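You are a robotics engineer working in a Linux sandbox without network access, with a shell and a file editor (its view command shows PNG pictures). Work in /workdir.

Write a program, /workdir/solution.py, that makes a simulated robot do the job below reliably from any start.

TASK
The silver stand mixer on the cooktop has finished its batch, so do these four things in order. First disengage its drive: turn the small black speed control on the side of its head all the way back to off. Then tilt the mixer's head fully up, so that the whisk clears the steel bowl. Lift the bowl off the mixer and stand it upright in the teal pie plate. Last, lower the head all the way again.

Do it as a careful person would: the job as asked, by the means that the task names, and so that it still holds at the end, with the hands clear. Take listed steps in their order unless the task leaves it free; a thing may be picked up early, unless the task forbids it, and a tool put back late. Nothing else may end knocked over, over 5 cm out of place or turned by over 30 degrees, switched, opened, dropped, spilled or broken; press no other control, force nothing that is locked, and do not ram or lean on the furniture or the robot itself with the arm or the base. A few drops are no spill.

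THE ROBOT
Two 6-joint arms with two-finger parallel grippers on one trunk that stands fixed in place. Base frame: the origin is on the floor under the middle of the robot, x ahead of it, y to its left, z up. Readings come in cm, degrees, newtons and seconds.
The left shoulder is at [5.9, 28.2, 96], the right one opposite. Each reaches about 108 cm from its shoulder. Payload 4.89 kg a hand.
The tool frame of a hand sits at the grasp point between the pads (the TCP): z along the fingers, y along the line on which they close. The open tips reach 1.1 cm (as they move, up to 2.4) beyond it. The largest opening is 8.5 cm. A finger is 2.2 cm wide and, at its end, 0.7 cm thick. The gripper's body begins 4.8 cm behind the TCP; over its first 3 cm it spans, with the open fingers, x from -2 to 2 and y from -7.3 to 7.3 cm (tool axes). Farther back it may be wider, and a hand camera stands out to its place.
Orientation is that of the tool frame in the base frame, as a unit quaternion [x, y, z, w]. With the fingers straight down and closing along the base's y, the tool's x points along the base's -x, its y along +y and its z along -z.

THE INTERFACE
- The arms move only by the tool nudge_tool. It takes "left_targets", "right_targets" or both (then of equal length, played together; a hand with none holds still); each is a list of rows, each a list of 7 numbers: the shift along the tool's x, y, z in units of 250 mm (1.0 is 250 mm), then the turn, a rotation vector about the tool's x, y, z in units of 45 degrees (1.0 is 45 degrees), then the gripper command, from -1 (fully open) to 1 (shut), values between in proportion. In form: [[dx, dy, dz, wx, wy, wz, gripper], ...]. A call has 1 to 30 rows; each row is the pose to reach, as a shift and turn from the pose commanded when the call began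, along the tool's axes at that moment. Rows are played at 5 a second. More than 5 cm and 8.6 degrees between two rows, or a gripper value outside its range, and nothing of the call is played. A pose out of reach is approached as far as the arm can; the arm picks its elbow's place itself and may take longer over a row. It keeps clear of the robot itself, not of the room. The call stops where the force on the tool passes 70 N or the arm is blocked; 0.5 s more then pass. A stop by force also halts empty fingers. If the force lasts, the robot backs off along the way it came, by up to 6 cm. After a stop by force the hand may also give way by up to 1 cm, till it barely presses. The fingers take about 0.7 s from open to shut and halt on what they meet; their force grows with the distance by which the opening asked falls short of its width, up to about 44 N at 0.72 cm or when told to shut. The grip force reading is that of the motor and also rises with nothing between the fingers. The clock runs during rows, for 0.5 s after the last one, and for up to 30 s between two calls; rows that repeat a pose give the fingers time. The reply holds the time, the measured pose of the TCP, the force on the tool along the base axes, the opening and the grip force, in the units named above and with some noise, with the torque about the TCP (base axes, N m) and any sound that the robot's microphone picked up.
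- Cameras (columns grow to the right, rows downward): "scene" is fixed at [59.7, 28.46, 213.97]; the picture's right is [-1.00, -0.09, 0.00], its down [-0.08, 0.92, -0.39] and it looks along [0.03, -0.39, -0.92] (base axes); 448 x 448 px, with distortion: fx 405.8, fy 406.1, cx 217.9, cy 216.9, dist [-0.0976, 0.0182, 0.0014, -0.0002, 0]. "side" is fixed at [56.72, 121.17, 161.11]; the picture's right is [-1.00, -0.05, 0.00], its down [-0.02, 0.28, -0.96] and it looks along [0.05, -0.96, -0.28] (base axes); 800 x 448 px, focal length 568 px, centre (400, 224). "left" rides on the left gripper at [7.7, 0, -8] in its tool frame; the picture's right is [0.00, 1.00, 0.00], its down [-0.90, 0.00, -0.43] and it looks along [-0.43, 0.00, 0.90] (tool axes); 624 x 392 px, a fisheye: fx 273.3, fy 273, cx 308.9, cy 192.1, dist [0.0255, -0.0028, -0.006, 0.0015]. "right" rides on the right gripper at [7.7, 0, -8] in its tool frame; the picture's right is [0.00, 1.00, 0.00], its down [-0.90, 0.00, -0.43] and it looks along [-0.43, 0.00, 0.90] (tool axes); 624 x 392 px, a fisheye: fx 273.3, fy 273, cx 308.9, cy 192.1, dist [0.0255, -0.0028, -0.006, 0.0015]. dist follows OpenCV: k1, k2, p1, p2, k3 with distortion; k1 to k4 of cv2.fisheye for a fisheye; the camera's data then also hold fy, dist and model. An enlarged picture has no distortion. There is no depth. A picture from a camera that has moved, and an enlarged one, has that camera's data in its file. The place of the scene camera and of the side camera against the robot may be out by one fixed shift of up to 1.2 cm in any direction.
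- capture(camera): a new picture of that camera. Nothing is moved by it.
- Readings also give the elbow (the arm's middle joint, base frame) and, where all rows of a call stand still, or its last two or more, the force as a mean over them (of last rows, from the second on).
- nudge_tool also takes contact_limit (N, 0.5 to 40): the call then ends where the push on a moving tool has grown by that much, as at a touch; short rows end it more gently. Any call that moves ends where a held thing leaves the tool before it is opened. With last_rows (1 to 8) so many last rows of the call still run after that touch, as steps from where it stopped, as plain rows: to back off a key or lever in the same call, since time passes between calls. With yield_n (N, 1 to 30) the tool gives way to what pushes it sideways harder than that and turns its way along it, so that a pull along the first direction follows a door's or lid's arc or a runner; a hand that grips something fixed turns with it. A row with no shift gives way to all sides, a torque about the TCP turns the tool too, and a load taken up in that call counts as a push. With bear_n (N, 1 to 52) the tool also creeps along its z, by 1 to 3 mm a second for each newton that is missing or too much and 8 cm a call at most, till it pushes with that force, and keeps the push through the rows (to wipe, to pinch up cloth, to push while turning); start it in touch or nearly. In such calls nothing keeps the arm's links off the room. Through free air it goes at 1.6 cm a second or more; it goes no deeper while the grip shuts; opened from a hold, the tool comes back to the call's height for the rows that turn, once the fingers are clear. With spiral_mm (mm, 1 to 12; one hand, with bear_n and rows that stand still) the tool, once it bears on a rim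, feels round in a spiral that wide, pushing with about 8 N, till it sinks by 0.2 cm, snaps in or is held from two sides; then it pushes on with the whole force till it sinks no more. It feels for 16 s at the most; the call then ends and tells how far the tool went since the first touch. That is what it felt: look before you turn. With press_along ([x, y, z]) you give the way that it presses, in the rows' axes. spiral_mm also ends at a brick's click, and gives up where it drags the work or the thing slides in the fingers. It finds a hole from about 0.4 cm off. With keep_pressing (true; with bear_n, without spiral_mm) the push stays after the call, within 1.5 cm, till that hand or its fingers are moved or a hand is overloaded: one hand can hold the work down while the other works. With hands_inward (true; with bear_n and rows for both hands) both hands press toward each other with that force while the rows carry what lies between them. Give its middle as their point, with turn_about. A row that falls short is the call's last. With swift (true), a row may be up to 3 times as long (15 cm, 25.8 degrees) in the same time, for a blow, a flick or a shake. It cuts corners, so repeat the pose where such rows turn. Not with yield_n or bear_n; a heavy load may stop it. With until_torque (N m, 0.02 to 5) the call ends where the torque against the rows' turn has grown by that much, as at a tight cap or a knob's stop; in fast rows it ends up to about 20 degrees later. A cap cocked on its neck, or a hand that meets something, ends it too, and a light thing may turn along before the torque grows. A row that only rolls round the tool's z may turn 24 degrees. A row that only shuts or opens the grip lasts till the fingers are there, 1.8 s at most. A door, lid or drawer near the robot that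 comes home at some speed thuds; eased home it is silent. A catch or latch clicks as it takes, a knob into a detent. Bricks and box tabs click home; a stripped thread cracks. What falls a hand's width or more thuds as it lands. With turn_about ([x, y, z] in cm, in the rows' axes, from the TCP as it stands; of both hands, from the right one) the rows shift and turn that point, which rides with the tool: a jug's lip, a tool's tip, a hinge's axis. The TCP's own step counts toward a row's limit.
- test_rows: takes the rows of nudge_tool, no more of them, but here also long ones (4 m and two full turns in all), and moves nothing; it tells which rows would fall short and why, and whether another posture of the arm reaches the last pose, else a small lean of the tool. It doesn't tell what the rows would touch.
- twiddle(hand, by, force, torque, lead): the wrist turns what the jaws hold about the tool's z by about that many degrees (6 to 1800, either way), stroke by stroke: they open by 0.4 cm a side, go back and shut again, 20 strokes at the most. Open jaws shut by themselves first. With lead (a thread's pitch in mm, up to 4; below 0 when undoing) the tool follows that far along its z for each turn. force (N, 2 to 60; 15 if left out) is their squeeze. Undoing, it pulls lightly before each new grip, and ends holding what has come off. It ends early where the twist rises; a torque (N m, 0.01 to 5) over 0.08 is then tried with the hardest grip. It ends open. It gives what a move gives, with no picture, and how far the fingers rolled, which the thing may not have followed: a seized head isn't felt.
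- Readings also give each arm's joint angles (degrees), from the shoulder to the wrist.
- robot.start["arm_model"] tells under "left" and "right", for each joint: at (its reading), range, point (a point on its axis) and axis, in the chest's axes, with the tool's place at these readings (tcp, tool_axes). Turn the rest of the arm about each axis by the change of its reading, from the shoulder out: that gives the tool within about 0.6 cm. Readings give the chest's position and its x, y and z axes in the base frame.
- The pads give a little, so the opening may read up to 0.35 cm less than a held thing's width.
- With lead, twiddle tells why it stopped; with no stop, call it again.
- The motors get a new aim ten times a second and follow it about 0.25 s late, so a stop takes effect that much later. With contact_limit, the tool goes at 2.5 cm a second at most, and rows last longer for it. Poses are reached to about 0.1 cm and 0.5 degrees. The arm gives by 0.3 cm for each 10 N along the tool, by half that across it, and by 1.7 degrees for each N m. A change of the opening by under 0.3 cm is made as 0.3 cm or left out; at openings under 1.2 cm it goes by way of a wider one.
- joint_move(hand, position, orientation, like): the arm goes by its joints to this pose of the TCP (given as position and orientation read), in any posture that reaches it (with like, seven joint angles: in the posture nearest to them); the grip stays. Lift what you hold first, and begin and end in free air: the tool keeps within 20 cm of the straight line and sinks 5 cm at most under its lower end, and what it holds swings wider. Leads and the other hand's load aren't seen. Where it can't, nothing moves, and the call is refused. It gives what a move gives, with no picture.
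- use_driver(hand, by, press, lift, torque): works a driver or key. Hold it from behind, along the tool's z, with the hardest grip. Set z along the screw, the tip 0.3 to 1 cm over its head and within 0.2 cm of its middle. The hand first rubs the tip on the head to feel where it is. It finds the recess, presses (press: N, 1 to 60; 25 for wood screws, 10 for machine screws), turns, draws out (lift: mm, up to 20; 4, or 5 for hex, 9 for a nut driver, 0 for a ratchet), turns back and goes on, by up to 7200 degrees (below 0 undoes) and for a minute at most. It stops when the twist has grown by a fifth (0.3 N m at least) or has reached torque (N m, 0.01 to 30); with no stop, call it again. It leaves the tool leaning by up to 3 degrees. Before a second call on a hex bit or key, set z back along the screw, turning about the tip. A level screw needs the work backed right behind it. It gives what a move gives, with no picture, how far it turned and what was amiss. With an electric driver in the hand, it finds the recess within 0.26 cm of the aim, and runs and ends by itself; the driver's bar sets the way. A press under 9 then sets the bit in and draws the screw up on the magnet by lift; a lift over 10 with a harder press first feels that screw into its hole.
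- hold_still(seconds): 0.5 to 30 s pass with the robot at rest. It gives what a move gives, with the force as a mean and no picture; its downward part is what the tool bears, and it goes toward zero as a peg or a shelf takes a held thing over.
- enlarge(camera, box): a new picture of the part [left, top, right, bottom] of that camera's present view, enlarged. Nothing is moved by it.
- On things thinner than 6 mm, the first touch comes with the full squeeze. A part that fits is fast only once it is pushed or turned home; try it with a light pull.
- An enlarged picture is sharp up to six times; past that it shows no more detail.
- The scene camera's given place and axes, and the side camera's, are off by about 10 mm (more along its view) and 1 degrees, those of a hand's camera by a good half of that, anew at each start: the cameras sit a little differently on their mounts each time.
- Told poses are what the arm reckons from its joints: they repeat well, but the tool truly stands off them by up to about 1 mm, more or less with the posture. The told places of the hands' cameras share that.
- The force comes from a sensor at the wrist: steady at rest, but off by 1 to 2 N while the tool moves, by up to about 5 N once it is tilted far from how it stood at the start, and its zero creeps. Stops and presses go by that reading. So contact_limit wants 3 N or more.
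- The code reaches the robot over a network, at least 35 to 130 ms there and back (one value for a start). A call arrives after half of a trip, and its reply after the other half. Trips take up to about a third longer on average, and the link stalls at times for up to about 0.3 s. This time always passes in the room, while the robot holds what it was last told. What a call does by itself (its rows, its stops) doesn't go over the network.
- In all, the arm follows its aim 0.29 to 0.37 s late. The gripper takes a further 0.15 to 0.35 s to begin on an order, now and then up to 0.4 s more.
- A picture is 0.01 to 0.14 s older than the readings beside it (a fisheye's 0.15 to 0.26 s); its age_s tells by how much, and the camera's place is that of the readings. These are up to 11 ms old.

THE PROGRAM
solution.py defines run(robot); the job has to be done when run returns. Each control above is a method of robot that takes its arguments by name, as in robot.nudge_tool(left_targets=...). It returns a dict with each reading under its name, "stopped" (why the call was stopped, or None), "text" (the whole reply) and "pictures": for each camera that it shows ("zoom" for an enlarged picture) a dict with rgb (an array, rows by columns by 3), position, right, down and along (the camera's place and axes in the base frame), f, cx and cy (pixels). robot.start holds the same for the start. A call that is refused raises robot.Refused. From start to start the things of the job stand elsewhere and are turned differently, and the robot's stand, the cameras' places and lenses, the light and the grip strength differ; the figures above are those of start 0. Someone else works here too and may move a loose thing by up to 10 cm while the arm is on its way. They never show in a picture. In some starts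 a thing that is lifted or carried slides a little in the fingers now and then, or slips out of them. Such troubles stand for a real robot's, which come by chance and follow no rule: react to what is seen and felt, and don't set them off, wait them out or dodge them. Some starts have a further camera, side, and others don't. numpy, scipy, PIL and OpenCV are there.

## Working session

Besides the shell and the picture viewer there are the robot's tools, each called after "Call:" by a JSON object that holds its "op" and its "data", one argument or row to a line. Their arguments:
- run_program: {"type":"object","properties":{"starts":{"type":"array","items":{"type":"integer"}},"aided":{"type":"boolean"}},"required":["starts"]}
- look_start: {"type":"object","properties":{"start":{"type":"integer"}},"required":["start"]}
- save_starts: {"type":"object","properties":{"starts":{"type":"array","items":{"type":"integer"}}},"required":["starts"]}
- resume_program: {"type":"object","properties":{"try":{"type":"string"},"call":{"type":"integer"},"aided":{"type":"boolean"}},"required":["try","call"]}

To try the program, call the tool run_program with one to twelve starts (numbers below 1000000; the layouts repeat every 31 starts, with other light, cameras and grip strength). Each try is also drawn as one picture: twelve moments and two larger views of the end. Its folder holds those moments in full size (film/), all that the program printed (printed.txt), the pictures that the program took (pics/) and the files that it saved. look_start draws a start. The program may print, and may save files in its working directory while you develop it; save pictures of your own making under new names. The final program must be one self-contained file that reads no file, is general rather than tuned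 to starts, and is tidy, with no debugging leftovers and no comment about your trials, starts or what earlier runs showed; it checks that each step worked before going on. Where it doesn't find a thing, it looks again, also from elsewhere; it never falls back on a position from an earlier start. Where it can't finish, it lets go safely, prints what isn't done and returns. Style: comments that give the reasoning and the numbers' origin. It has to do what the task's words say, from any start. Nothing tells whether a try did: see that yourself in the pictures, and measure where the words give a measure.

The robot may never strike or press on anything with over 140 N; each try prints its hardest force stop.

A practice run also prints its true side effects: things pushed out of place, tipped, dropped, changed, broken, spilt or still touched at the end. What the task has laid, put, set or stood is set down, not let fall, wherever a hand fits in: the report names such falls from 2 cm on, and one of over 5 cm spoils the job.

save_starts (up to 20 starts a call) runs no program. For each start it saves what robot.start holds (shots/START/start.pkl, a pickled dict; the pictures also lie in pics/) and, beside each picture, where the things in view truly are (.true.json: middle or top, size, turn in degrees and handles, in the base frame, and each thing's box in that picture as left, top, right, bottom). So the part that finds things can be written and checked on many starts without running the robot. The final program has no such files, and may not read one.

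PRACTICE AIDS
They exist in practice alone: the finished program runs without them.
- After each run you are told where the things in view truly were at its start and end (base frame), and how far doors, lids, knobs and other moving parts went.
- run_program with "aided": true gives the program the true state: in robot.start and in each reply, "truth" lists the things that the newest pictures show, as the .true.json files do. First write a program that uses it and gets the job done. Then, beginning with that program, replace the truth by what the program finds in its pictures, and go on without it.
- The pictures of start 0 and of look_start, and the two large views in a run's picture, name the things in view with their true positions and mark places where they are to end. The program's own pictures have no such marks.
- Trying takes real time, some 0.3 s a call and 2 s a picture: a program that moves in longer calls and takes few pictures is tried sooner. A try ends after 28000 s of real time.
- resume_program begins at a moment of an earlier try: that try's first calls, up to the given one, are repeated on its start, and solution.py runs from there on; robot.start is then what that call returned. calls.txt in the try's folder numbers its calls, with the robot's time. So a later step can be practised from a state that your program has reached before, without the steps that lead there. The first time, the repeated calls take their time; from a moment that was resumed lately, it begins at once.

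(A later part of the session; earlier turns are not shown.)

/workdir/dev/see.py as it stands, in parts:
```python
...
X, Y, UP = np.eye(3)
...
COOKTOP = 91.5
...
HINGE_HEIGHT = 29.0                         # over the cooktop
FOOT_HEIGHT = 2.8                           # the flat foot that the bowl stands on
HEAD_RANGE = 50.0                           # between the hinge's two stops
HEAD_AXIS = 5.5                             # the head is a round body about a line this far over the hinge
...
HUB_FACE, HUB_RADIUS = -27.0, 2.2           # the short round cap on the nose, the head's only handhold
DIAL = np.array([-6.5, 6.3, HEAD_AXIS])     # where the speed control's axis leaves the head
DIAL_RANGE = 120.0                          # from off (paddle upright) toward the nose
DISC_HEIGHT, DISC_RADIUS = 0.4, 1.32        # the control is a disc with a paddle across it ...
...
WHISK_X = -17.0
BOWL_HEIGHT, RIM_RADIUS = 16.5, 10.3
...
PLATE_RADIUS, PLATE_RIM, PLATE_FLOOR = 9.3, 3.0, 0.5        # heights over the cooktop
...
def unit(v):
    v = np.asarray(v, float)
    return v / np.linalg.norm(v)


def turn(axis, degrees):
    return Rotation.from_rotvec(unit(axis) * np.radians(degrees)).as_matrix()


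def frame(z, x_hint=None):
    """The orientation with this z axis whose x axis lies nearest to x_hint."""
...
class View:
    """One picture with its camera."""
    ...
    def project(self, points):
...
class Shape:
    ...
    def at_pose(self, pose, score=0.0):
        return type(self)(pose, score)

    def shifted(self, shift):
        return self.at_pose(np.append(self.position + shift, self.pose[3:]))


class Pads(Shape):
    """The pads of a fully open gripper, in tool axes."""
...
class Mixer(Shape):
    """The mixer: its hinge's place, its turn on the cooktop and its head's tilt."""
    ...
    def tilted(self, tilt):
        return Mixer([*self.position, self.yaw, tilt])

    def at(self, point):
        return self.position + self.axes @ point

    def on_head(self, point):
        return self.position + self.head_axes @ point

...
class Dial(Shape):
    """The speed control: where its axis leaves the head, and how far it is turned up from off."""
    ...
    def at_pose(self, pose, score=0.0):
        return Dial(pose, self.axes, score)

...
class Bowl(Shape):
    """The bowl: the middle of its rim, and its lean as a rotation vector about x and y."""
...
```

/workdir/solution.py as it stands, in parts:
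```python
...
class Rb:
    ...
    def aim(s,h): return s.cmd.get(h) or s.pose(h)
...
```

```bash
cd /workdir/dev && cat > act.py <<'E'


# ---------------------------------------------------------------- the arms

class Trouble(Exception):
    """A step didn't go as it should."""


def need(condition, otherwise):
    if not condition:
        raise Trouble(otherwise)


def camera_pose(eye, target, x_hint):
    """The hand's pose that puts its camera at eye, looking at target."""
    axes = frame(target - eye, x_hint) @ turn(Y, CAMERA_PITCH)
    return eye - axes @ CAMERA, axes


class Arm:
    def __init__(self, robot, side):
        self.robot, self.side = robot, side
        self.command = -1.0
        self.read(robot.start)
        self.aim = self.position, self.axes
        self.camera = CAMERA
        self.pad_views = []
        self.calibrate(robot.start["pictures"][side])

    def read(self, reply):
        self.position = np.array(reply[f"{self.side}_position"])
        self.axes = Rotation.from_quat(reply[f"{self.side}_orientation"]).as_matrix()
        self.force = np.array(reply.get(f"{self.side}_mean force", reply[f"{self.side}_force"]))
        self.gap = reply[f"{self.side}_finger_gap"]

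    def calibrate(self, picture):
        """Finds the camera's true place on the hand from where the open pads show in its pictures."""
        view = View(picture, CAMERA)
        view.axes = self.axes.T @ view.axes
        self.pad_views.append(view)
        self.camera = CAMERA - fit([Pads([0, 0, 0])], self.pad_views, [2.0, 1.4, 2.4], 0.16).position

    def look(self, close_up=None):
        """A view from this hand; with close_up, an enlarged one of that point."""
        picture = self.robot.capture(camera=self.side)["pictures"][self.side]
        if self.command == -1 and len(self.pad_views) < 2:      # a second background guards against a false match
            self.calibrate(picture)
        view = View(picture, self.position + self.axes @ self.camera)
        if close_up is None:
            return view
        height, width = picture["rgb"].shape[:2]
        half = 90
        x, y = np.clip(view.project(close_up), half, [width - half, height - half]).astype(int).tolist()
        reply = self.robot.enlarge(camera=self.side, box=[x - half, y - half, x + half, y + half])
        return View(reply["pictures"]["zoom"], view.eye)

    def follow(self, poses, **options):
        """Plays poses on from the one last commanded, and rests at the end. Tells why it stopped, if it did."""
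        # Two rows at rest let the arm settle, and give a mean force.
        poses = [*poses, poses[-1], poses[-1]]
        for first in range(0, len(poses), 30):
            part, (origin, axes) = poses[first:first + 30], self.aim
            rows = [[*(axes.T @ (p - origin) / 25).tolist(),
                     *(Rotation.from_matrix(axes.T @ r).as_rotvec(degrees=True) / 45).tolist(), self.command]
                    for p, r in part]
            reply = self.robot.nudge_tool(**{f"{self.side}_targets": rows}, **options)
            self.read(reply)
            self.aim = (self.position, self.axes) if reply["stopped"] else part[-1]
            if reply["stopped"]:
                return reply["stopped"]
        return None

    def line(self, position, axes, step):
        origin, start = self.aim
        twist = Rotation.from_matrix(start.T @ axes).as_rotvec(degrees=True)
        count = int(max(np.linalg.norm(position - origin) / step, np.linalg.norm(twist) / (2 * step))) + 1
        return [(origin + (position - origin) * k, start @ Rotation.from_rotvec(twist * k, degrees=True).as_matrix())
                for k in np.arange(1, count + 1) / count]

    def travel(self, position, axes=None, step=3.0):
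        """Goes straight through free air, step cm a row."""
        self.aim = self.position, self.axes
        stopped = self.follow(self.line(position, self.axes if axes is None else axes, step))
        need(not stopped, f"the {self.side} arm was stopped ({stopped})")
        need(np.linalg.norm(self.position - position) < 1.0, f"the {self.side} arm fell short")

    def feel(self, shift, limit=4.0):
        """Goes slowly by this shift till it touches something; tells whether it did."""
        self.aim = self.position, self.axes
        return bool(self.follow(self.line(self.position + shift, self.axes, 0.3), contact_limit=limit))

    def ease(self, shift):
        """Shifts the commanded pose; against something stiff this changes the push rather than the place."""
        self.follow(self.line(self.aim[0] + shift, self.aim[1], 0.3))

    def grip(self, gap):
        self.command = max(-1.0, 1 - 2 * gap / 8.5)
        self.follow([self.aim])


# ---------------------------------------------------------------- the job

class Job:
    def __init__(self, robot):
        self.robot = robot
        self.left, self.right = Arm(robot, "left"), Arm(robot, "right")
        self.mixer = self.bowl = self.plate = None

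    # ---- the mixer

    def search_mixer(self, view):
        """The best match for the mixer anywhere within the arms' reach, with its nose toward the robot."""
        guesses = [Mixer([90, 0, COOKTOP + HINGE_HEIGHT, yaw, 0]) for yaw in range(-36, 37, 6)]
        return fit(guesses, [view], [26, 36, 0], 1.3)

    def find_mixer(self):
        """Finds the mixer roughly from the room's camera, and makes sure of it from a safe distance."""
        rough = self.search_mixer(View(self.robot.capture(camera="scene")["pictures"]["scene"]))
        for station in STATIONS:
            self.left.travel(*camera_pose(np.array(station), rough.on_head([-10, 0, 0]), X + Y))
            view = self.left.look()
            guesses = [Mixer([*rough.position[:2], COOKTOP + HINGE_HEIGHT, rough.yaw + d, 0]) for d in (-6, 0, 6)]
            mixer = fit(guesses, [view], [5, 5, 1], 1.0)
            if mixer.score < MIXER_SEEN:
                mixer = self.search_mixer(view)
            if mixer.score >= MIXER_SEEN:
                return mixer
        raise Trouble("the mixer is not to be seen")

    def look_at_mixer(self):
        """Measures the mixer's place and its head's tilt from the side, with the left hand."""
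        self.mixer = self.mixer or self.find_mixer()
        for offset, reach in SIDE_VIEWS:
            self.left.travel(self.mixer.at(offset), self.mixer.axes @ SIDE_HAND)
            guesses = [self.mixer.tilted(tilt) for tilt in np.linspace(0, HEAD_RANGE, 11)]
            seen = fit(guesses, [self.left.look()], [reach, reach, 0.8], 0.8)
            if seen.score >= MIXER_SEEN:
                # It stands on the cooktop, which gives its height better than the picture does.
                self.mixer = Mixer([*seen.position[:2], COOKTOP + HINGE_HEIGHT, seen.yaw, seen.tilt])
                return
        raise Trouble("the mixer is lost from sight")

    # ---- the speed control

    @staticmethod
    def dial_pose(dial, roll, distance):
        """The left hand with its fingertips' leading edge on the dial's axis, this far out from the head."""
        axes = dial.axes @ turn(-Y, roll) @ DIAL_HAND
        return dial.position + distance * dial.axes[:, 1] - axes @ TIP_EDGE, axes

    def look_at_dial(self):
        rough = Dial([*self.mixer.on_head(DIAL), 0], self.mixer.axes)
        guesses = [rough.at_pose([*rough.position, angle]) for angle in np.arange(0, DIAL_RANGE + 1, 10)]
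        self.left.grip(DIAL_GAP)
        for roll, distance in ((0, 8), (20, 11), (0, 5)):
            self.left.travel(*self.dial_pose(rough, roll, distance))
            dial = fit(guesses, [self.left.look(close_up=rough.position)], [1.4, 0, 1.4], 0.14)
            if dial.score >= DIAL_SEEN:
                return dial
        raise Trouble("the speed control is not to be seen")

    def turn_dial(self, dial):
        """One stroke toward off. The disc is round, so the pinch holds even where it isn't along the paddle."""
        left, out = self.left, dial.axes[:, 1]
        roll = np.clip(dial.angle, 0, DIAL_STROKE)
        left.travel(*self.dial_pose(dial, roll, 2.5), step=2)
        try:
            need(left.feel(-4.5 * out), "the fingers didn't meet the head")
            depth = (left.position - self.dial_pose(dial, roll, 0)[0]) @ out
            need(depth < 0.8, "the fingers met the speed control instead of straddling it")
            left.ease(0.5 * out)            # the tips reach farther as they shut
            left.grip(0)
            need(abs(left.gap - 2 * DISC_RADIUS) < 0.7, "the fingers missed the speed control")
            position, axes = left.aim
            turns = [turn(out, angle) for angle in np.linspace(0, roll + DIAL_OVERRUN, 16)[1:]]
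            left.follow([(dial.position + q @ (position - dial.position), q @ axes) for q in turns])
        finally:
            left.grip(DIAL_GAP)
            left.travel(left.position + 5 * out, step=1.5)

    def switch_off(self):
        self.look_at_mixer()
        dial = self.look_at_dial()
        for _ in range(int(DIAL_RANGE / DIAL_STROKE) + 1):
            self.turn_dial(dial)
            dial = self.look_at_dial()
            if dial.angle < DIAL_OFF:
                return
        raise Trouble(f"the speed control still stands {dial.angle:.0f} degrees from off")

    # ---- the head

    def hub_pose(self, tilt, distance):
        """The right hand this far short of pinching the hub. It pitches only half as much as the head.

        Pitched as much as the head, the wrist would be out of reach at the top; the pads pivot on the hub.
        """
        axes = self.mixer.axes @ turn(Y, tilt / 2) @ HUB_HAND
        return self.mixer.tilted(tilt).on_head(HUB_PINCH) - (HUB_LEAD + distance) * axes[:, 2], axes

    def take_hub(self, tilt):
        """Pinches the hub, and corrects the mixer's place by what the right hand sees and feels of it."""
        right, side = self.right, self.mixer.axes[:, 1]
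        right.travel(*self.hub_pose(tilt, 7), step=2)
        seen = fit([self.mixer], [right.look()], [1.5, 1.5, 1.0], 0.4)
        need(seen.score >= FRONT_SEEN, "the head's nose is not to be seen")
        self.mixer = self.mixer.shifted(side * ((seen.on_head(HUB_PINCH) - self.mixer.on_head(HUB_PINCH)) @ side))
        right.grip(HUB_GAP)
        right.travel(*self.hub_pose(tilt, 2.5), step=1.5)
        ahead = right.axes[:, 2]
        need(right.feel(5 * ahead), "the fingers didn't meet the head's nose")
        right.ease(-0.4 * ahead)            # the tips reach farther as they shut
        right.grip(0)
        need(abs(right.gap - 2 * HUB_RADIUS) < 0.4, "the fingers missed the hub")
        self.mixer = self.mixer.shifted(ahead * ((right.position - self.hub_pose(tilt, 0)[0]) @ ahead))

    def swing(self, tilt, goal):
        """Takes the pinched head along its arc till it is felt to stand against the stop at goal."""
        right, sign = self.right, np.sign(goal - tilt)
        offset = right.aim[0] - self.hub_pose(tilt, 0)[0]

        def way(at):
            return sign * unit(np.cross(self.mixer.axes[:, 1], self.hub_pose(at, 0)[0] - self.mixer.position))

        def go(to):
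            """Goes on to that tilt and gives the force that the head then sets against the way."""
            nonlocal tilt, offset
            # A push across the arc comes of errors in the hinge's place; beyond the sensor's own error, give way.
            across = right.force - way(tilt) * (right.force @ way(tilt))
            offset = offset + (across - np.clip(across, -5, 5)) / ARM_STIFFNESS
            poses = [self.hub_pose(at, 0) for at in np.linspace(tilt, to, int(abs(to - tilt) / 1.2) + 2)[1:]]
            stopped = right.follow([(position + offset, axes) for position, axes in poses])
            need(not stopped, f"the head's swing was stopped ({stopped})")
            need(abs(right.gap - 2 * HUB_RADIUS) < 0.5, "the hub slipped out of the fingers")
            tilt = to
            return -right.force @ way(tilt)

        near = goal - sign * 3
        for to in np.linspace(tilt, near, int(abs(near - tilt) / 12) + 2)[1:]:
            friction = go(to)
        # Degree by degree now: at the stop the force grows by over 10 N for each.
        for _ in range(10):
            force = go(tilt + sign)
            if force > friction + 6:
                go(tilt - sign * 0.8 * force / HEAD_STIFFNESS)      # unwind the arm before letting go
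                return
        raise Trouble("the head's stop was not felt")

    def foot_pose(self, out, up):
        """The left hand's shut fingertips on the foot's front corner, leaning away from the bowl."""
        axes = self.mixer.axes @ FOOT_HAND
        return self.mixer.at(FOOT_SPOT + out * FOOT_OUT + up * UP) - axes @ TIP_EDGE * [1, 1, 1], axes

    def hold_foot(self):
        """The hinge is stiff enough to tip the whole mixer backward, so the left hand holds its foot down."""
        left = self.left
        left.travel(*self.foot_pose(3, 3), step=2)
        left.travel(*self.foot_pose(0, 1.5), step=1)
        free = left.force[2]
        need(left.feel(-3 * UP, 6), "the fingers didn't meet the mixer's foot")
        left.ease(-FOOT_PRESS * UP)
        need(left.force[2] - free > 10, "the fingers don't bear on the mixer's foot")

    def set_head(self, goal):
        """Brings the head against its stop at goal."""
        self.look_at_mixer()
        tilt, raising = np.clip(self.mixer.tilt, 0, HEAD_RANGE), goal > 0
        tilt = 0 if tilt < HEAD_AT_STOP else HEAD_RANGE if tilt > HEAD_RANGE - HEAD_AT_STOP else tilt
        if tilt == goal:
            return
        self.mixer = self.mixer.tilted(tilt)
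        self.right.grip(8.5)
        self.right.travel(*self.hub_pose(tilt, 15))
        if raising:
            self.left.grip(0)
            self.left.travel(*self.foot_pose(14, 16))
        try:
            self.take_hub(tilt)
            if raising:
                self.hold_foot()
            self.swing(tilt, goal)
        finally:
            self.right.grip(8.5)
            self.right.travel(self.right.position - 12 * self.right.axes[:, 2], step=2)
            if raising:
                self.left.ease(2 * UP)
                self.left.travel(*self.foot_pose(14, 16), step=2)
        self.left.grip(8.5)
        self.look_at_mixer()
        need(abs(self.mixer.tilt - goal) < HEAD_AT_STOP, f"the head stands at {self.mixer.tilt:.0f} degrees")

    # ---- the bowl

    def watch(self, bowl, held=False):
        """Measures bowl and plate, with the right hand as a watcher over the cooktop's front."""
        for eye in WATCH_EYES:
            pose = camera_pose(self.mixer.at(eye), self.mixer.at(WATCH_TARGET), -X)
            if np.linalg.norm(pose[0] - self.right.position) > 1:
                self.right.travel(*pose)
            views = [self.right.look(), self.left.look()]
            self.bowl = fit([bowl], views, [2.5, 2.5, 2.5], 0.6)
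            if self.bowl.score < BOWL_SEEN and not held:
                guesses = [Bowl([*bowl.position[:2], COOKTOP + BOWL_HEIGHT + 1.5, 0, 0])]
                self.bowl = fit(guesses, views[:1], [30, 30, 1.5], 1.0)
            self.plate, score = fit_plate(views[:1], self.bowl, self.mixer.at(WATCH_TARGET), 36)
            if self.bowl.score >= BOWL_SEEN and score >= PLATE_SEEN:
                return
        raise Trouble("the bowl is not to be seen" if self.bowl.score < BOWL_SEEN else "the plate is not to be seen")

    def rim_pose(self, distance):
        """The left hand this far short of straddling the rim, on the bowl's left side."""
        axes = self.bowl.axes @ RIM_HAND
        return self.bowl.position + self.bowl.axes @ RIM_PINCH - distance * axes[:, 2], axes

    def take_bowl(self):
        left = self.left
        left.grip(RIM_GAP)
        for distance, aside in ((9, [-7, 7, 0]), (7, [0, 0, 0])):
            position, axes = self.rim_pose(distance)
            left.travel(position + aside, axes, step=2)
            self.bowl = fit([self.bowl], [left.look()], [2, 2, 1], 0.5)
            need(self.bowl.score >= BOWL_SEEN, "the bowl is not where it was")
        left.travel(*self.rim_pose(5), step=1)
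        need(not left.feel(5 * left.axes[:, 2], 5), "the fingers met the bowl's rim")
        self.empty = left.force[2]
        left.grip(0)
        need(0.3 < left.gap < 1.5, "the fingers missed the bowl's rim")

    def carry(self, foot):
        """Moves the held bowl so that it is upright with its foot there, and looks how it has come along."""
        left, bowl = self.left, self.bowl
        level = bowl.axes.T if bowl.lean > BOWL_UPRIGHT else np.eye(3)
        rim = foot + BOWL_HEIGHT * UP
        left.travel(rim + level @ (left.position - bowl.position), level @ left.axes, step=1.0)
        need(left.gap > 0.3, "the bowl slipped out of the fingers")
        self.watch(Bowl([*rim, 0, 0]), held=True)

    def place_bowl(self):
        """Carries the bowl low, in short legs; each allows for a slide in the fingers and a shifted plate."""
        left = self.left
        self.carry(np.array([*self.bowl.foot[:2], CARRY_HEIGHT]))
        for _ in range(12):
            here = self.bowl.position
            off_mixer = self.mixer.at(OFF_MIXER)
            goal = off_mixer if np.linalg.norm((here - self.mixer.at([WHISK_X, 0, 0]))[:2]) < 8 else self.plate
            way = (goal - here)[:2]
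            distance = np.linalg.norm(way)
            if self.bowl.foot[2] < CARRY_HEIGHT - 0.6 and distance > PLATE_AIM:
                way = 0 * way               # up first, or it would drag the plate along
            elif distance < PLATE_AIM and self.bowl.lean < BOWL_UPRIGHT:
                drop = self.bowl.foot[2] - COOKTOP - PLATE_FLOOR
                start = left.position[2]
                if left.feel(-(drop + 1.5) * UP) and start - left.position[2] > drop - 1.0:
                    return
                self.watch(self.bowl.shifted((left.position[2] - start) * UP), held=True)
                way = 0 * way
            self.carry(np.array([*(here[:2] + way * min(1, 15 / max(distance, 1e-6))), CARRY_HEIGHT]))
        raise Trouble("the bowl doesn't come to stand in the plate")

    def release_bowl(self, down):
        left = self.left
        if not down and left.command == 1 and left.gap > 0.3:
            left.feel(-7 * UP)
        left.ease(-0.15 * UP)
        left.grip(RIM_GAP)
        left.travel(left.position - 8 * left.axes[:, 2], step=1.5)

    def bowl_in_plate(self):
        bowl = self.bowl
        return (np.linalg.norm((bowl.foot - self.plate)[:2]) < PLATE_CENTRED and bowl.lean < 2 * BOWL_UPRIGHT
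                and bowl.foot[2] < COOKTOP + PLATE_FLOOR + 1.2)

    def move_bowl(self):
        on_mixer = Bowl([*self.mixer.at([WHISK_X, 0, FOOT_HEIGHT + BOWL_HEIGHT - HINGE_HEIGHT]), 0, 0])
        self.right.grip(8.5)
        self.watch(self.bowl or on_mixer)
        if not self.bowl_in_plate():
            down = False
            try:
                self.take_bowl()
                self.place_bowl()
                down = True
            finally:
                self.release_bowl(down)
            self.watch(Bowl([*self.plate[:2], COOKTOP + PLATE_FLOOR + BOWL_HEIGHT, 0, 0]))
            need(self.bowl_in_plate(), "the bowl doesn't stand in the plate")
        self.left.travel(np.array([*self.left.position[:2], max(self.left.position[2], COOKTOP + 35)]))
        self.left.grip(8.5)


def run(robot):
    job = Job(robot)
    steps = [("turn the speed control off", job.switch_off),
             ("tilt the head up", lambda: job.set_head(HEAD_RANGE)),
             ("stand the bowl in the plate", job.move_bowl),
             ("lower the head", lambda: job.set_head(0))]
    for done, (name, step) in enumerate(steps):
        for _ in range(TRIES):
            try:
                step()
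                break
            except (Trouble, robot.Refused) as trouble:
                print(f"Trying to {name}: {trouble}.")
        else:
            print("Not done: " + "; ".join(name for name, _ in steps[done:]) + ".")
            return
    print("Done.")
E
cat > const.py <<'E'

CAMERA, CAMERA_PITCH = np.array([7.7, 0.0, -8.0]), 25.5
TIP_EDGE = np.array([-1.1, 0.0, 2.4])
ARM_STIFFNESS = 66.0
STATIONS = [(48, 38, 130), (48, 24, 142), (56, 36, 118)]
SIDE_HAND = frame([np.sin(np.radians(60)), -np.cos(np.radians(60)), 0], Y)
SIDE_VIEWS = [([-28.5, 28.3, 7.5], 2.4), ([-36, 34, 13], 10)]
DIAL_HAND = frame([np.sin(np.radians(48)), -np.cos(np.radians(48)), 0], Y)
DIAL_GAP, DIAL_STROKE, DIAL_OVERRUN, DIAL_OFF = 4.2, 35, 6, 3
HUB_HAND = frame(X, -UP)
HUB_PINCH, HUB_LEAD, HUB_GAP = np.array([-26.4, 0, HEAD_AXIS]), 1.4, 5.5
HEAD_STIFFNESS, HEAD_AT_STOP = 14.0, 3.0
FOOT_OUT = unit([-0.65, 0.76, 0])
FOOT_HAND = frame(-FOOT_OUT * np.cos(np.radians(56)) - UP * np.sin(np.radians(56)), -FOOT_OUT * -1)
FOOT_SPOT, FOOT_PRESS = np.array([-24.3, 6.0, FOOT_HEIGHT - HINGE_HEIGHT]), 1.2
WATCH_EYES, WATCH_TARGET = [(-58, -3, 20), (-58, -10, 8), (-50, 4, 28)], np.array([-28, 20, -28.0])
RIM_HAND = turn(X, -4) @ frame([0.5, 0, -0.866], -X)
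RIM_PINCH, RIM_GAP = np.array([0, 10.05, -1.3]), 4.0
CARRY_HEIGHT = COOKTOP + PLATE_RIM + 1.2
OFF_MIXER = np.array([-19, 15, 0])
BOWL_UPRIGHT, PLATE_AIM, PLATE_CENTRED = 3.0, 0.6, 2.0
MIXER_SEEN, DIAL_SEEN, FRONT_SEEN, BOWL_SEEN, PLATE_SEEN = 0.27, 0.2, 0.2, 0.22, 0.05
TRIES = 4
E
sed -i 's/- axes @ TIP_EDGE \* \[1, 1, 1\], axes/- axes @ (TIP_EDGE * [-1, 1, 1]), axes/' act.py
cat > log.py <<'E'


# ======================================================= DEV LOGGING
import pickle as _pk, time as _time
np.set_printoptions(precision=2, suppress=True, linewidth=200)
_L = dict(fits=[], truth={}, robot=None, job=None)
def _truth(reply):
    tr = reply.get("truth")
    if tr:
        for t in (tr["things"] if isinstance(tr, dict) else tr): _L["truth"][t["name"]] = t
class _Spy:
    def __init__(s, r): s._r = r; s.start = r.start; s.Refused = r.Refused; _truth(r.start)
    def __getattr__(s, n):
        f = getattr(s._r, n)
        def g(**k):
            r = f(**k); _truth(r)
            if n in ("capture", "enlarge"):
                for p in r["pictures"].values():
                    p["cam"] = k["camera"]; p["truth"] = dict(_L["truth"]); p["fresh"] = [t["name"] for t in (r.get("truth") or [])]
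                    a = getattr(_L["job"], k["camera"], None)
                    if a is not None: p["tool"] = (a.position, a.axes, a.gap)
            if n == "nudge_tool":
                h = "left" if "left_targets" in k else "right"
                import sys; fr = sys._getframe(1); names = []
                while fr and len(names) < 4:
                    if fr.f_code.co_name not in ("follow", "g", "<lambda>"): names.append(fr.f_code.co_name)
                    fr = fr.f_back
                print("  .", h[0], "<".join(names[:2]), r["t"], np.array(r[h + "_position"]), "F", np.array(r.get(h + "_mean force", r[h + "_force"])), "gap", r[h + "_finger_gap"],
                      *(["| L", np.array(r["left_force"]), r["left_position"][2]] if "go" in names else []), (r["stopped"] or "")[:150], *[v for kk, v in r.items() if "sound" in kk or "hear" in kk])
            return r
        return g
def _true_pose(shape):
    T = _L["truth"]
    try:
        if isinstance(shape, Mixer): h = T["silver mixer head"]; return np.array([*h["pivot"], np.degrees(np.arctan2(-h["axis"][0], h["axis"][1])), h["now"]])
        if isinstance(shape, Dial): d = T["silver mixer speed dial"]; return np.array([*d["pivot"], d["now"]])
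        if isinstance(shape, Bowl): b = T["mixing bowl"]; return np.array([*(np.array(b["centre"]) + [0, 0, 8.25]), 0, 0]), b.get("tilt")
    except KeyError: pass
_fit, _fit_plate, _run, _Job = fit, fit_plate, run, Job
def fit(guesses, views, reach, step, *a, **k):
    t0 = _time.time(); r = _fit(guesses, views, reach, step, *a, **k); t = _true_pose(r); extra = ""
    if isinstance(t, tuple): t, extra = t[0], "true tilt %s" % t[1]
    print("FIT", type(r).__name__, [v.data.get("cam", "")[:1] for v in views], r.pose, "score %.2f" % r.score, *(["ERR", r.pose - t] if t is not None else []), extra, "%.1fs" % (_time.time() - t0))
    _L["fits"].append(dict(kind=type(r).__name__, views=[(v.data, v.eye, v.axes) for v in views], guesses=[g.pose for g in guesses], reach=reach, step=step, pose=r.pose, score=r.score, truth=dict(_L["truth"])))
    return r
def fit_plate(views, bowl, near, reach):
    c, s = _fit_plate(views, bowl, near, reach); t = _L["truth"].get("pie plate")
    print("FIT plate", c, "score %.2f" % s, *(["ERR", (c - t["centre"])[:2]] if t else []))
    _L["fits"].append(dict(kind="plate", views=[(v.data, v.eye, v.axes) for v in views], bowl=bowl.pose, near=near, reach=reach, pose=c, score=s, truth=dict(_L["truth"])))
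    return c, s
class Job(_Job):
    def __init__(self, robot):
        _L["job"] = self; super().__init__(robot)
def run(robot):
    import builtins, io
    out = open("log.txt", "w"); real = builtins.print
    def quiet(*a, **k):
        real(*a, file=out, flush=True)
        if a and isinstance(a[0], str) and a[0].startswith(("Try", "Not", "Done")): real(*a)
    globals()["print"] = quiet
    try: _run(_Spy(robot))
    finally: _pk.dump(_L["fits"], open("fits.pkl", "wb"))
E
cat > build.sh <<'E'
cd /workdir/dev
cat see.py const.py act.py > clean.py
if [ "$1" = dev ]; then cat clean.py log.py > /workdir/solution.py; else cp clean.py /workdir/solution.py; fi
python3 -c "import ast;ast.parse(open('/workdir/solution.py').read())"
E
bash build.sh dev; cat > k1.py <<'E'
import clean as c, kin, numpy as np
m=c.Mixer([93.5,-15,120.5,0,0]); q=[0.5,-3.7,0,80.9,77.1,89.9,0.5]; p0,R0,_=kin.fk('left',q)
for st in c.STATIONS+c.STATIONS[:1]:
    p,R=c.camera_pose(np.array(st),m.on_head([-10,0,0]),c.X+c.Y)
    o=kin.follow('left',kin.line(p0,R0,p,R),q); q=o[-1][0]; p0,R0=p,R
    print(st,p,max(e for _,e in o),q,kin.fk('left',q)[2][[3,4,5,6]].round().tolist())
print(c.FOOT_HAND, c.SIDE_HAND)
E
python3 k1.py
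```

```text
(48, 38, 130) [ 50.9   27.38 128.55] 6.044954110103601e-13 [ -27.49  -27.93    0.    134.4   181.02   33.06 -105.21] [[-11.0, 32.0, 134.0], [22.0, 50.0, 122.0], [28.0, 38.0, 122.0], [39.0, 34.0, 131.0]]
(48, 24, 142) [ 51.99  14.41 138.08] 5.724252174642942e-13 [  13.46  -19.34    0.    107.82  158.     83.52 -101.48] [[-8.0, 45.0, 136.0], [30.0, 35.0, 137.0], [27.0, 23.0, 137.0], [40.0, 19.0, 143.0]]
(56, 36, 118) [ 57.91  25.07 118.41] 6.888581980241365e-12 [-19.66   8.13   0.   133.43 236.09  34.28 -85.86] [[12.0, 43.0, 138.0], [35.0, 52.0, 107.0], [39.0, 40.0, 107.0], [46.0, 33.0, 118.0]]
(48, 38, 130) [ 50.9   27.38 128.55] 4.2666567092224236e-11 [ -27.49  -27.93    0.    134.4   181.02   33.06 -105.21] [[-11.0, 32.0, 134.0], [22.0, 50.0, 122.0], [28.0, 38.0, 122.0], [39.0, 34.0, 131.0]]
[[-0.54  0.76  0.36]
 [ 0.63  0.65 -0.42]
 [-0.56  0.   -0.83]] [[ 0.5  -0.    0.87]
 [ 0.87  0.   -0.5 ]
 [ 0.    1.    0.  ]]
```

```bash
cd /workdir/dev && sed -i 's/^STATIONS = .*/STATIONS = [(54, 34, 132), (48, 24, 142), (62, 34, 140)]/' const.py && bash build.sh dev
```

```text
(no output)
```

Call:
{"op": "run_program", "data": {
  "starts": [1,6],
  "aided": true
}}

```text
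start 1: the program ran to its end; ended at 267 s after 155 calls; force stops 0; side effects: none; picture: runs/011_start1/film.png
truly, at the start (base frame, cm): silver mixer speed dial middle [87.0, -7.5, 126.0], turned to 30.0 degrees (shut 0.0, open 120.0); silver mixer head middle [83.0, -15.0, 125.8], turned to -0.0 degrees (shut 0.0, open 50.0); mixing bowl middle [76.5, -15.0, 102.6], turned -90.0 degrees; pie plate middle [61.3, 11.8, 93.0], turned -148.0 degrees; glass jar middle [55.0, -20.5, 98.2], turned -90.0 degrees; mug middle [58.0, -31.5, 96.2], turned 110.0 degrees; silver mixer whisk middle [76.5, -15.0, 107.6], turned to 5300.5 degrees (shut 0.0, open 360.0)
truly, at the end (base frame, cm): silver mixer speed dial middle [93.4, -7.5, 129.0], turned to 0.0 degrees (shut 0.0, open 120.0); silver mixer head middle [90.7, -15.0, 131.9], turned to 49.7 degrees (shut 0.0, open 50.0); mixing bowl middle [77.7, -16.5, 102.6], turned -79.0 degrees; pie plate middle [61.3, 11.8, 93.0], turned -148.0 degrees; silver mixer whisk middle [72.6, -15.2, 125.1], turned to 24013.1 degrees (shut 0.0, open 360.0); stand mixer middle [82.0, -15.1, 105.2], turned -90.0 degrees; glass jar middle [55.0, -20.5, 98.2], turned -90.0 degrees; oven dial middle [105.9, -10.0, 109.0], turned to 0.0 degrees (shut 0.0, open 280.0); mug middle [58.0, -31.5, 96.2], turned 110.0 degrees; front right burner knob middle [105.9, -23.0, 109.5], turned to 0.0 degrees (shut 0.0, open 270.0); front left burner knob middle [105.9, 20.0, 109.5], turned to 0.0 degrees (shut 0.0, open 270.0); back right burner knob middle [105.9, -32.5, 109.5], turned to 0.0 degrees (shut 0.0, open 270.0)
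truly, parts that move: silver mixer speed dial turns from 0 (shut) to 120 (open) degrees: 30 at the start, -0 to 30.5 on the way, 0 at the end; silver mixer head turns from 0 (shut) to 50 (open) degrees: -0 at the start, -0 to 50 on the way, 49.7 at the end; silver mixer whisk turns from 0 (shut) to 360 (open) degrees: 5300.5 at the start, 5300.5 to 24035.7 on the way, 24013.1 at the end; oven dial turns from 0 (shut) to 280 (open) degrees: 0 at the start, 0 to 0 on the way, 0 at the end; front left burner knob turns from 0 (shut) to 270 (open) degrees: 0 at the start, 0 to 0 on the way, 0 at the end; front right burner knob turns from 0 (shut) to 270 (open) degrees: 0 at the start, 0 to 0 on the way, 0 at the end; back left burner knob turns from 0 (shut) to 270 (open) degrees: 0 at the start, 0 to 0 on the way, 0 at the end; back right burner knob turns from 0 (shut) to 270 (open) degrees: 0 at the start, 0 to 0 on the way, 0 at the end
Trying to stand the bowl in the plate: the bowl is not to be seen.
Trying to stand the bowl in the plate: the bowl is not to be seen.
Trying to stand the bowl in the plate: the bowl is not to be seen.
Trying to stand the bowl in the plate: the bowl is not to be seen.
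Not done: stand the bowl in the plate; lower the head.

start 6: the program ran to its end; ended at 253 s after 134 calls; force stops 0; side effects: none; picture: runs/011_start6/film.png
truly, at the start (base frame, cm): silver mixer speed dial middle [92.0, -2.5, 126.0], turned to 30.0 degrees (shut 0.0, open 120.0); silver mixer head middle [88.0, -10.0, 125.8], turned to -0.0 degrees (shut 0.0, open 50.0); mixing bowl middle [81.5, -10.0, 102.6], turned -90.0 degrees; pie plate middle [79.9, 18.2, 93.0], turned 129.0 degrees; glass jar middle [60.0, -15.5, 98.2], turned -90.0 degrees; mug middle [63.0, -26.5, 96.2], turned 110.0 degrees
truly, at the end (base frame, cm): silver mixer speed dial middle [98.5, -2.5, 129.0], turned to 0.0 degrees (shut 0.0, open 120.0); silver mixer head middle [95.8, -10.0, 131.9], turned to 49.8 degrees (shut 0.0, open 50.0); mixing bowl middle [79.1, 17.8, 100.2], turned -81.0 degrees; pie plate middle [79.9, 18.2, 93.0], turned 129.0 degrees; silver mixer whisk middle [77.7, -10.0, 125.2], turned to 24324.0 degrees (shut 0.0, open 360.0); glass jar middle [60.0, -15.5, 98.2], turned -90.0 degrees; front left burner knob middle [110.9, 25.0, 109.5], turned to 0.0 degrees (shut 0.0, open 270.0); mug middle [63.0, -26.5, 96.2], turned 110.0 degrees; back left burner knob middle [110.9, 34.5, 109.5], turned to 0.0 degrees (shut 0.0, open 270.0); stand mixer middle [87.0, -10.0, 105.2], turned -90.0 degrees
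truly, parts that move: silver mixer speed dial turns from 0 (shut) to 120 (open) degrees: 30 at the start, -0 to 30.2 on the way, 0 at the end; silver mixer head turns from 0 (shut) to 50 (open) degrees: -0 at the start, -0 to 50 on the way, 49.8 at the end; silver mixer whisk turns from 0 (shut) to 360 (open) degrees: 14326.9 at the start, 14326.9 to 24324 on the way, 24324 at the end; oven dial turns from 0 (shut) to 280 (open) degrees: 0 at the start, 0 to 0 on the way, 0 at the end; front left burner knob turns from 0 (shut) to 270 (open) degrees: 0 at the start, 0 to 0 on the way, 0 at the end; front right burner knob turns from 0 (shut) to 270 (open) degrees: 0 at the start, 0 to 0 on the way, 0 at the end; back left burner knob turns from 0 (shut) to 270 (open) degrees: 0 at the start, 0 to 0 on the way, 0 at the end; back right burner knob turns from 0 (shut) to 270 (open) degrees: 0 at the start, 0 to 0 on the way, 0 at the end
Trying to stand the bowl in the plate: the right arm was stopped (stopped in row 6 (right hand): the arm was blocked; the commanded pose is now the measured one).
Trying to stand the bowl in the plate: the right arm was stopped (stopped in row 6 (right hand): the arm was blocked; the commanded pose is now the measured one).
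Trying to stand the bowl in the plate: the right arm was stopped (stopped in row 6 (right hand): the arm was blocked; the commanded pose is now the measured one).
Trying to stand the bowl in the plate: the right arm was stopped (stopped in row 6 (right hand): the arm was blocked; the commanded pose is now the measured one).
Not done: stand the bowl in the plate; lower the head.
```

```bash
cd /workdir/runs; head -90 011_start1/log.txt | cut -c1-220
```

```text
FIT Pads [''] [ 1.19 -0.33 -0.66] score 0.61  0.6s
FIT Pads [''] [ 0.58  0.37 -0.97] score 0.52  0.6s
FIT Mixer ['s'] [ 95.6  -19.28 119.33  -0.01  -1.62] score 0.37 ERR [ 2.1  -4.28 -1.17 -0.01 -1.62]  1.9s
  . l travel<find_mixer 8.9 [ 56.21  23.36 130.03] F [0.99 0.04 0.9 ] gap 8.51 
FIT Pads ['', 'l'] [ 1.2  -0.32 -0.67] score 0.59  1.0s
FIT Mixer ['l'] [ 92.4  -14.63 120.91  -0.61   0.23] score 0.38 ERR [-1.1   0.37  0.41 -0.61  0.23]  0.6s
  . l travel<look_at_mixer 12.7 [ 64.22  13.92 128.37] F [1.69 0.22 0.9 ] gap 8.51 
FIT Mixer ['l'] [ 92.8  -14.94 120.76  -0.2    0.25] score 0.42 ERR [-0.7   0.06  0.26 -0.2   0.25]  0.7s
  . l grip<look_at_dial 15.3 [ 64.22  13.92 128.36] F [1.52 0.42 0.79] gap 4.2 
  . l travel<look_at_dial 18.1 [ 85.37   1.83 125.93] F [2.36 0.51 0.96] gap 4.2 
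FIT Dial ['l'] [ 86.77  -8.73 126.06  29.28] score 0.53 ERR [-0.23 -0.03  0.06 -0.72]  0.4s
  . l travel<turn_dial 21.4 [ 85.87  -3.77 125.6 ] F [2.55 1.37 0.35] gap 4.2 
  . l feel<turn_dial 24.4 [ 85.87  -6.67 125.65] F [ 2.5  2.1 -0.1] gap 4.25 stopped in row 12 (left hand): the force on the tool changed by as much as was asked; the commanded pose now lies on the row's line, as far alo
  . l ease<turn_dial 25.8 [ 85.87  -6.11 125.56] F [2.57 1.38 0.25] gap 4.2 
  . l grip<turn_dial 27.5 [ 85.92  -6.12 125.4 ] F [3.71 1.46 0.4 ] gap 2.6 
  . l turn_dial<switch_off 31.5 [ 85.79  -6.14 126.12] F [ 2.07  0.6  -2.79] gap 2.6 
  . l grip<turn_dial 33.2 [ 85.79  -6.14 126.13] F [2.04 0.62 0.15] gap 4.16 
  . l travel<turn_dial 35.0 [ 85.78  -1.14 126.17] F [1.77 0.66 0.83] gap 4.16 
  . l grip<look_at_dial 36.3 [ 85.78  -1.15 126.17] F [1.96 0.51 0.91] gap 4.16 
  . l travel<look_at_dial 37.7 [ 85.35   1.75 126.02] F [1.76 0.95 0.83] gap 4.16 
FIT Dial ['l'] [ 86.7   -8.58 126.13  -0.41] score 0.53 ERR [-0.3   0.12  0.13 -0.41]  0.4s
  . l travel<look_at_mixer 41.1 [ 64.39  13.53 127.94] F [1.13 0.78 0.76] gap 4.16 
FIT Mixer ['l'] [ 92.8  -14.84 120.74   0.16   0.47] score 0.41 ERR [-0.7   0.16  0.24  0.16  0.47]  0.6s
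  . r grip<set_head 43.0 [ 51.27 -28.19 122.96] F [ 0.   -0.64 -0.14] gap 8.51 
  . r travel<set_head 47.3 [ 50.03 -14.99 126.  ] F [-0.99 -0.66  2.5 ] gap 8.51 
  . l grip<set_head 49.1 [ 64.42  13.51 127.93] F [1.4  0.52 0.87] gap 0.0 
  . l travel<set_head 53.4 [ 59.05   2.06 112.87] F [0.86 0.22 0.64] gap 0.0 
  . r travel<take_hub 55.2 [ 57.98 -14.95 126.01] F [ 0.37 -0.14  2.3 ] gap 8.51 
FIT Pads ['', 'r'] [ 0.59  0.38 -0.98] score 0.51  1.0s
FIT Mixer ['r'] [ 93.14 -14.7  120.63   0.37  -0.91] score 0.33 ERR [-0.36  0.3   0.13  0.37 -0.91]  0.3s
  . r grip<take_hub 58.5 [ 57.97 -14.95 126.01] F [-0.04 -0.25  2.34] gap 5.52 
  . r travel<take_hub 60.4 [ 62.5  -14.88 125.97] F [-0.15  0.03  2.35] gap 5.52 
  . r feel<take_hub 63.8 [ 66.06 -14.86 126.01] F [-0.6  0.1  2. ] gap 5.52 stopped in row 14 (right hand): the force on the tool changed by as much as was asked; the commanded pose now lies on the row's line, as far alo
  . r ease<take_hub 65.2 [ 65.74 -14.86 126.01] F [0.42 0.25 2.36] gap 5.52 
  . r grip<take_hub 67.1 [ 65.61 -14.99 126.03] F [-1.07 -2.23  2.13] gap 4.4 
  . l travel<hold_foot 70.0 [66.85 -6.25 99.92] F [1.02 0.44 0.43] gap 0.0 
  . l travel<hold_foot 71.8 [68.81 -8.5  98.36] F [1.09 0.48 0.84] gap 0.0 
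  . l feel<hold_foot 74.1 [68.78 -8.56 96.89] F [1.1 0.6 1.4] gap 0.0 stopped in row 9 (left hand): the force on the tool changed by as much as was asked; the commanded pose now lies on the row's line, as far along as th
  . l ease<hold_foot 76.1 [68.77 -8.53 96.88] F [-3.42  1.1  21.55] gap 0.0 
  . r go<swing 79.2 [ 66.91 -15.   130.5 ] F [-14.89  -3.05 -21.35] gap 4.4 | L [-3.6  1.8 21.9] 96.88 
  . r go<swing 82.2 [ 69.52 -15.01 135.7 ] F [-18.61  -4.35 -16.91] gap 4.4 | L [-2.8  1.8 21.4] 96.88 
  . r go<swing 85.3 [ 73.07 -15.01 140.24] F [-19.99  -2.68 -11.66] gap 4.4 | L [-1.9  1.  20.8] 96.88 
  . r go<swing 88.3 [ 77.49 -14.99 143.97] F [-19.48  -3.26  -8.01] gap 4.4 | L [-1.9  1.1 20.9] 96.88 
  . r go<swing 89.6 [ 77.91 -15.   144.27] F [-19.37  -3.24  -7.64] gap 4.4 | L [-1.6  1.  21. ] 96.88 
  . r go<swing 90.9 [ 78.33 -15.01 144.53] F [-19.68  -3.74  -6.81] gap 4.4 | L [-1.5  0.6 20.9] 96.88 
  . r go<swing 92.1 [ 78.72 -15.   144.76] F [-19.19  -3.08  -6.54] gap 4.4 | L [-1.5  1.  20.9] 96.88 
  . r go<swing 93.4 [ 79.15 -15.01 145.03] F [-19.26  -4.09  -6.79] gap 4.4 | L [-1.3  1.1 20.8] 96.88 
  . r go<swing 94.6 [ 79.35 -15.01 145.1 ] F [-27.07  -4.78 -12.28] gap 4.4 | L [-1.5  2.  22.3] 96.98 
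  . r go<swing 96.1 [ 79.13 -15.01 145.03] F [-9.58 -1.21 -0.82] gap 4.4 | L [-2.5  0.9 20.9] 96.89 
  . r grip<set_head 99.6 [ 79.24 -15.06 144.94] F [-0.26  0.08  1.66] gap 8.51 
  . r travel<set_head 101.9 [ 68.7  -15.01 150.01] F [-0.43  0.05  1.02] gap 8.51 
  . l ease<set_head 104.3 [68.8  -8.49 97.67] F [0.88 0.87 0.42] gap 0.0 
  . l travel<set_head 107.6 [ 59.74   2.   112.9 ] F [0.81 0.68 0.39] gap 0.0 
  . l grip<set_head 109.8 [ 59.75   2.   112.9 ] F [1.   0.54 0.26] gap 8.51 
  . l travel<look_at_mixer 114.1 [ 64.74  13.41 128.03] F [1.09 0.38 1.01] gap 8.51 
FIT Mixer ['l'] [ 92.69 -14.93 120.64  -1.73  49.94] score 0.35 ERR [-0.81  0.07  0.14 -1.73  0.04]  0.7s
  . r grip<move_bowl 116.9 [ 68.68 -14.95 149.98] F [0.12 0.28 2.11] gap 8.51 
  . r travel<watch 120.1 [ 43.01 -13.   133.82] F [-0.01  0.97 -0.56] gap 8.51 
FIT Bowl ['r', 'l'] [ 74.87 -14.9  111.17  -0.28   0.63] score 0.35 ERR [-0.83  0.3   0.32 -0.28  0.63] true tilt 0 0.5s
FIT plate [61.11 12.21 94.5 ] score 0.44 ERR [-0.19  0.41]
  . l grip<take_bowl 123.0 [ 64.73  13.42 128.03] F [1.41 0.78 1.07] gap 3.96 
  . l travel<take_bowl 129.6 [ 63.47   3.06 118.04] F [-0.1 -0.3  0.6] gap 3.96 
  . l travel<take_bowl 130.9 [ 63.43   2.73 117.75] F [-0.45 -0.42  0.62] gap 3.96 
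FIT Bowl ['l'] [ 76.49 -15.7  110.99  -0.44  -0.5 ] score 0.50 ERR [ 0.79 -0.5   0.14 -0.44 -0.5 ] true tilt 0 0.2s
  . l travel<take_bowl 133.6 [ 72.92  -5.26 115.65] F [-0.28 -0.42  0.69] gap 3.96 
FIT Bowl ['l'] [ 75.8  -15.2  111.03  -0.09  -0.2 ] score 0.52 ERR [ 0.1  -0.    0.18 -0.09 -0.2 ] true tilt 0 0.3s
  . l travel<take_bowl 135.4 [ 73.26  -4.8  114.03] F [-0.26 -0.22  0.75] gap 3.96 
  . l feel<take_bowl 139.8 [ 75.84  -5.17 109.69] F [-0.52 -0.28  0.82] gap 3.96 
  . l grip<take_bowl 141.7 [ 75.81  -5.14 109.65] F [-1.29  0.18  0.86] gap 0.77 
  . l travel<carry 143.1 [ 75.88  -5.14 110.8 ] F [-0.41 -0.4  -5.25] gap 0.77 
FIT Bowl ['r', 'l'] [ 73.36 -16.04 112.94   1.54  -0.65] score 0.16 ERR [-2.74 -0.84  0.79  1.54 -0.65] true tilt 2 0.4s
FIT plate [61.11 12.21 94.5 ] score 0.46 ERR [-0.19  0.41]
  . r travel<watch 146.1 [ 43.22 -18.93 123.18] F [ 0.91  0.69 -0.88] gap 8.51 
FIT Bowl ['r', 'l'] [ 76.85 -14.92 112.32  -1.65  -1.21] score 0.20 ERR [ 0.75  0.28  0.07 -1.65 -1.21] true tilt 2 0.5s
FIT plate [61.21 12.11 94.5 ] score 0.42 ERR [-0.09  0.31]
  . r travel<watch 149.7 [ 49.86  -7.2  140.32] F [0.07 0.61 0.02] gap 8.51 
FIT Bowl ['r', 'l'] [ 79.03 -15.29 108.05   2.03  -6.78] score 0.20 ERR [ 2.93 -0.09 -4.2   2.03 -6.78] true tilt 2 0.5s
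FIT plate [61.11 12.21 94.5 ] score 0.26 ERR [-0.19  0.41]
  . l feel<release_bowl 152.8 [ 75.88  -5.1  109.55] F [-0.5 -0.5 -4. ] gap 0.77 stopped in row 7 (left hand): the force on the tool changed by as much as was asked; the commanded pose now lies on the row's line, as far 
  . l ease<release_bowl 154.0 [ 75.88  -5.05 109.54] F [-1.    0.16 -1.3 ] gap 0.77 
  . l grip<release_bowl 156.3 [ 75.88  -5.05 109.55] F [-0.59 -0.58  0.14] gap 4.05 
  . l travel<release_bowl 158.5 [ 71.83  -4.69 116.3 ] F [-0.49 -0.24  0.61] gap 4.05 
Trying to stand the bowl in the plate: the bowl is not to be seen.
  . r grip<move_bowl 159.8 [ 49.86  -7.19 140.3 ] F [ 1.33  0.44 -0.79] gap 8.51 
  . r travel<watch 161.6 [ 42.98 -13.12 133.81] F [ 0.95  1.12 -0.67] gap 8.51 
FIT Bowl ['r', 'l'] [ 74.87 -15.34 111.35   1.37  -0.45] score 0.29 ERR [-1.23  0.06  0.5   1.37 -0.45] true tilt 0 0.5s
FIT plate [61.11 12.11 94.5 ] score 0.47 ERR [-0.19  0.31]
  . l grip<take_bowl 163.8 [ 71.85  -4.68 116.29] F [-0.47 -0.16  0.43] gap 4.05 
  . l travel<take_bowl 166.1 [ 63.37   2.08 118.05] F [-1.03 -0.22  0.43] gap 4.05 
FIT Bowl ['l'] [ 76.73 -15.47 111.08  -0.44  -0.23] score 0.50 ERR [ 0.63 -0.07  0.23 -0.44 -0.23] true tilt 0 0.2s
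```

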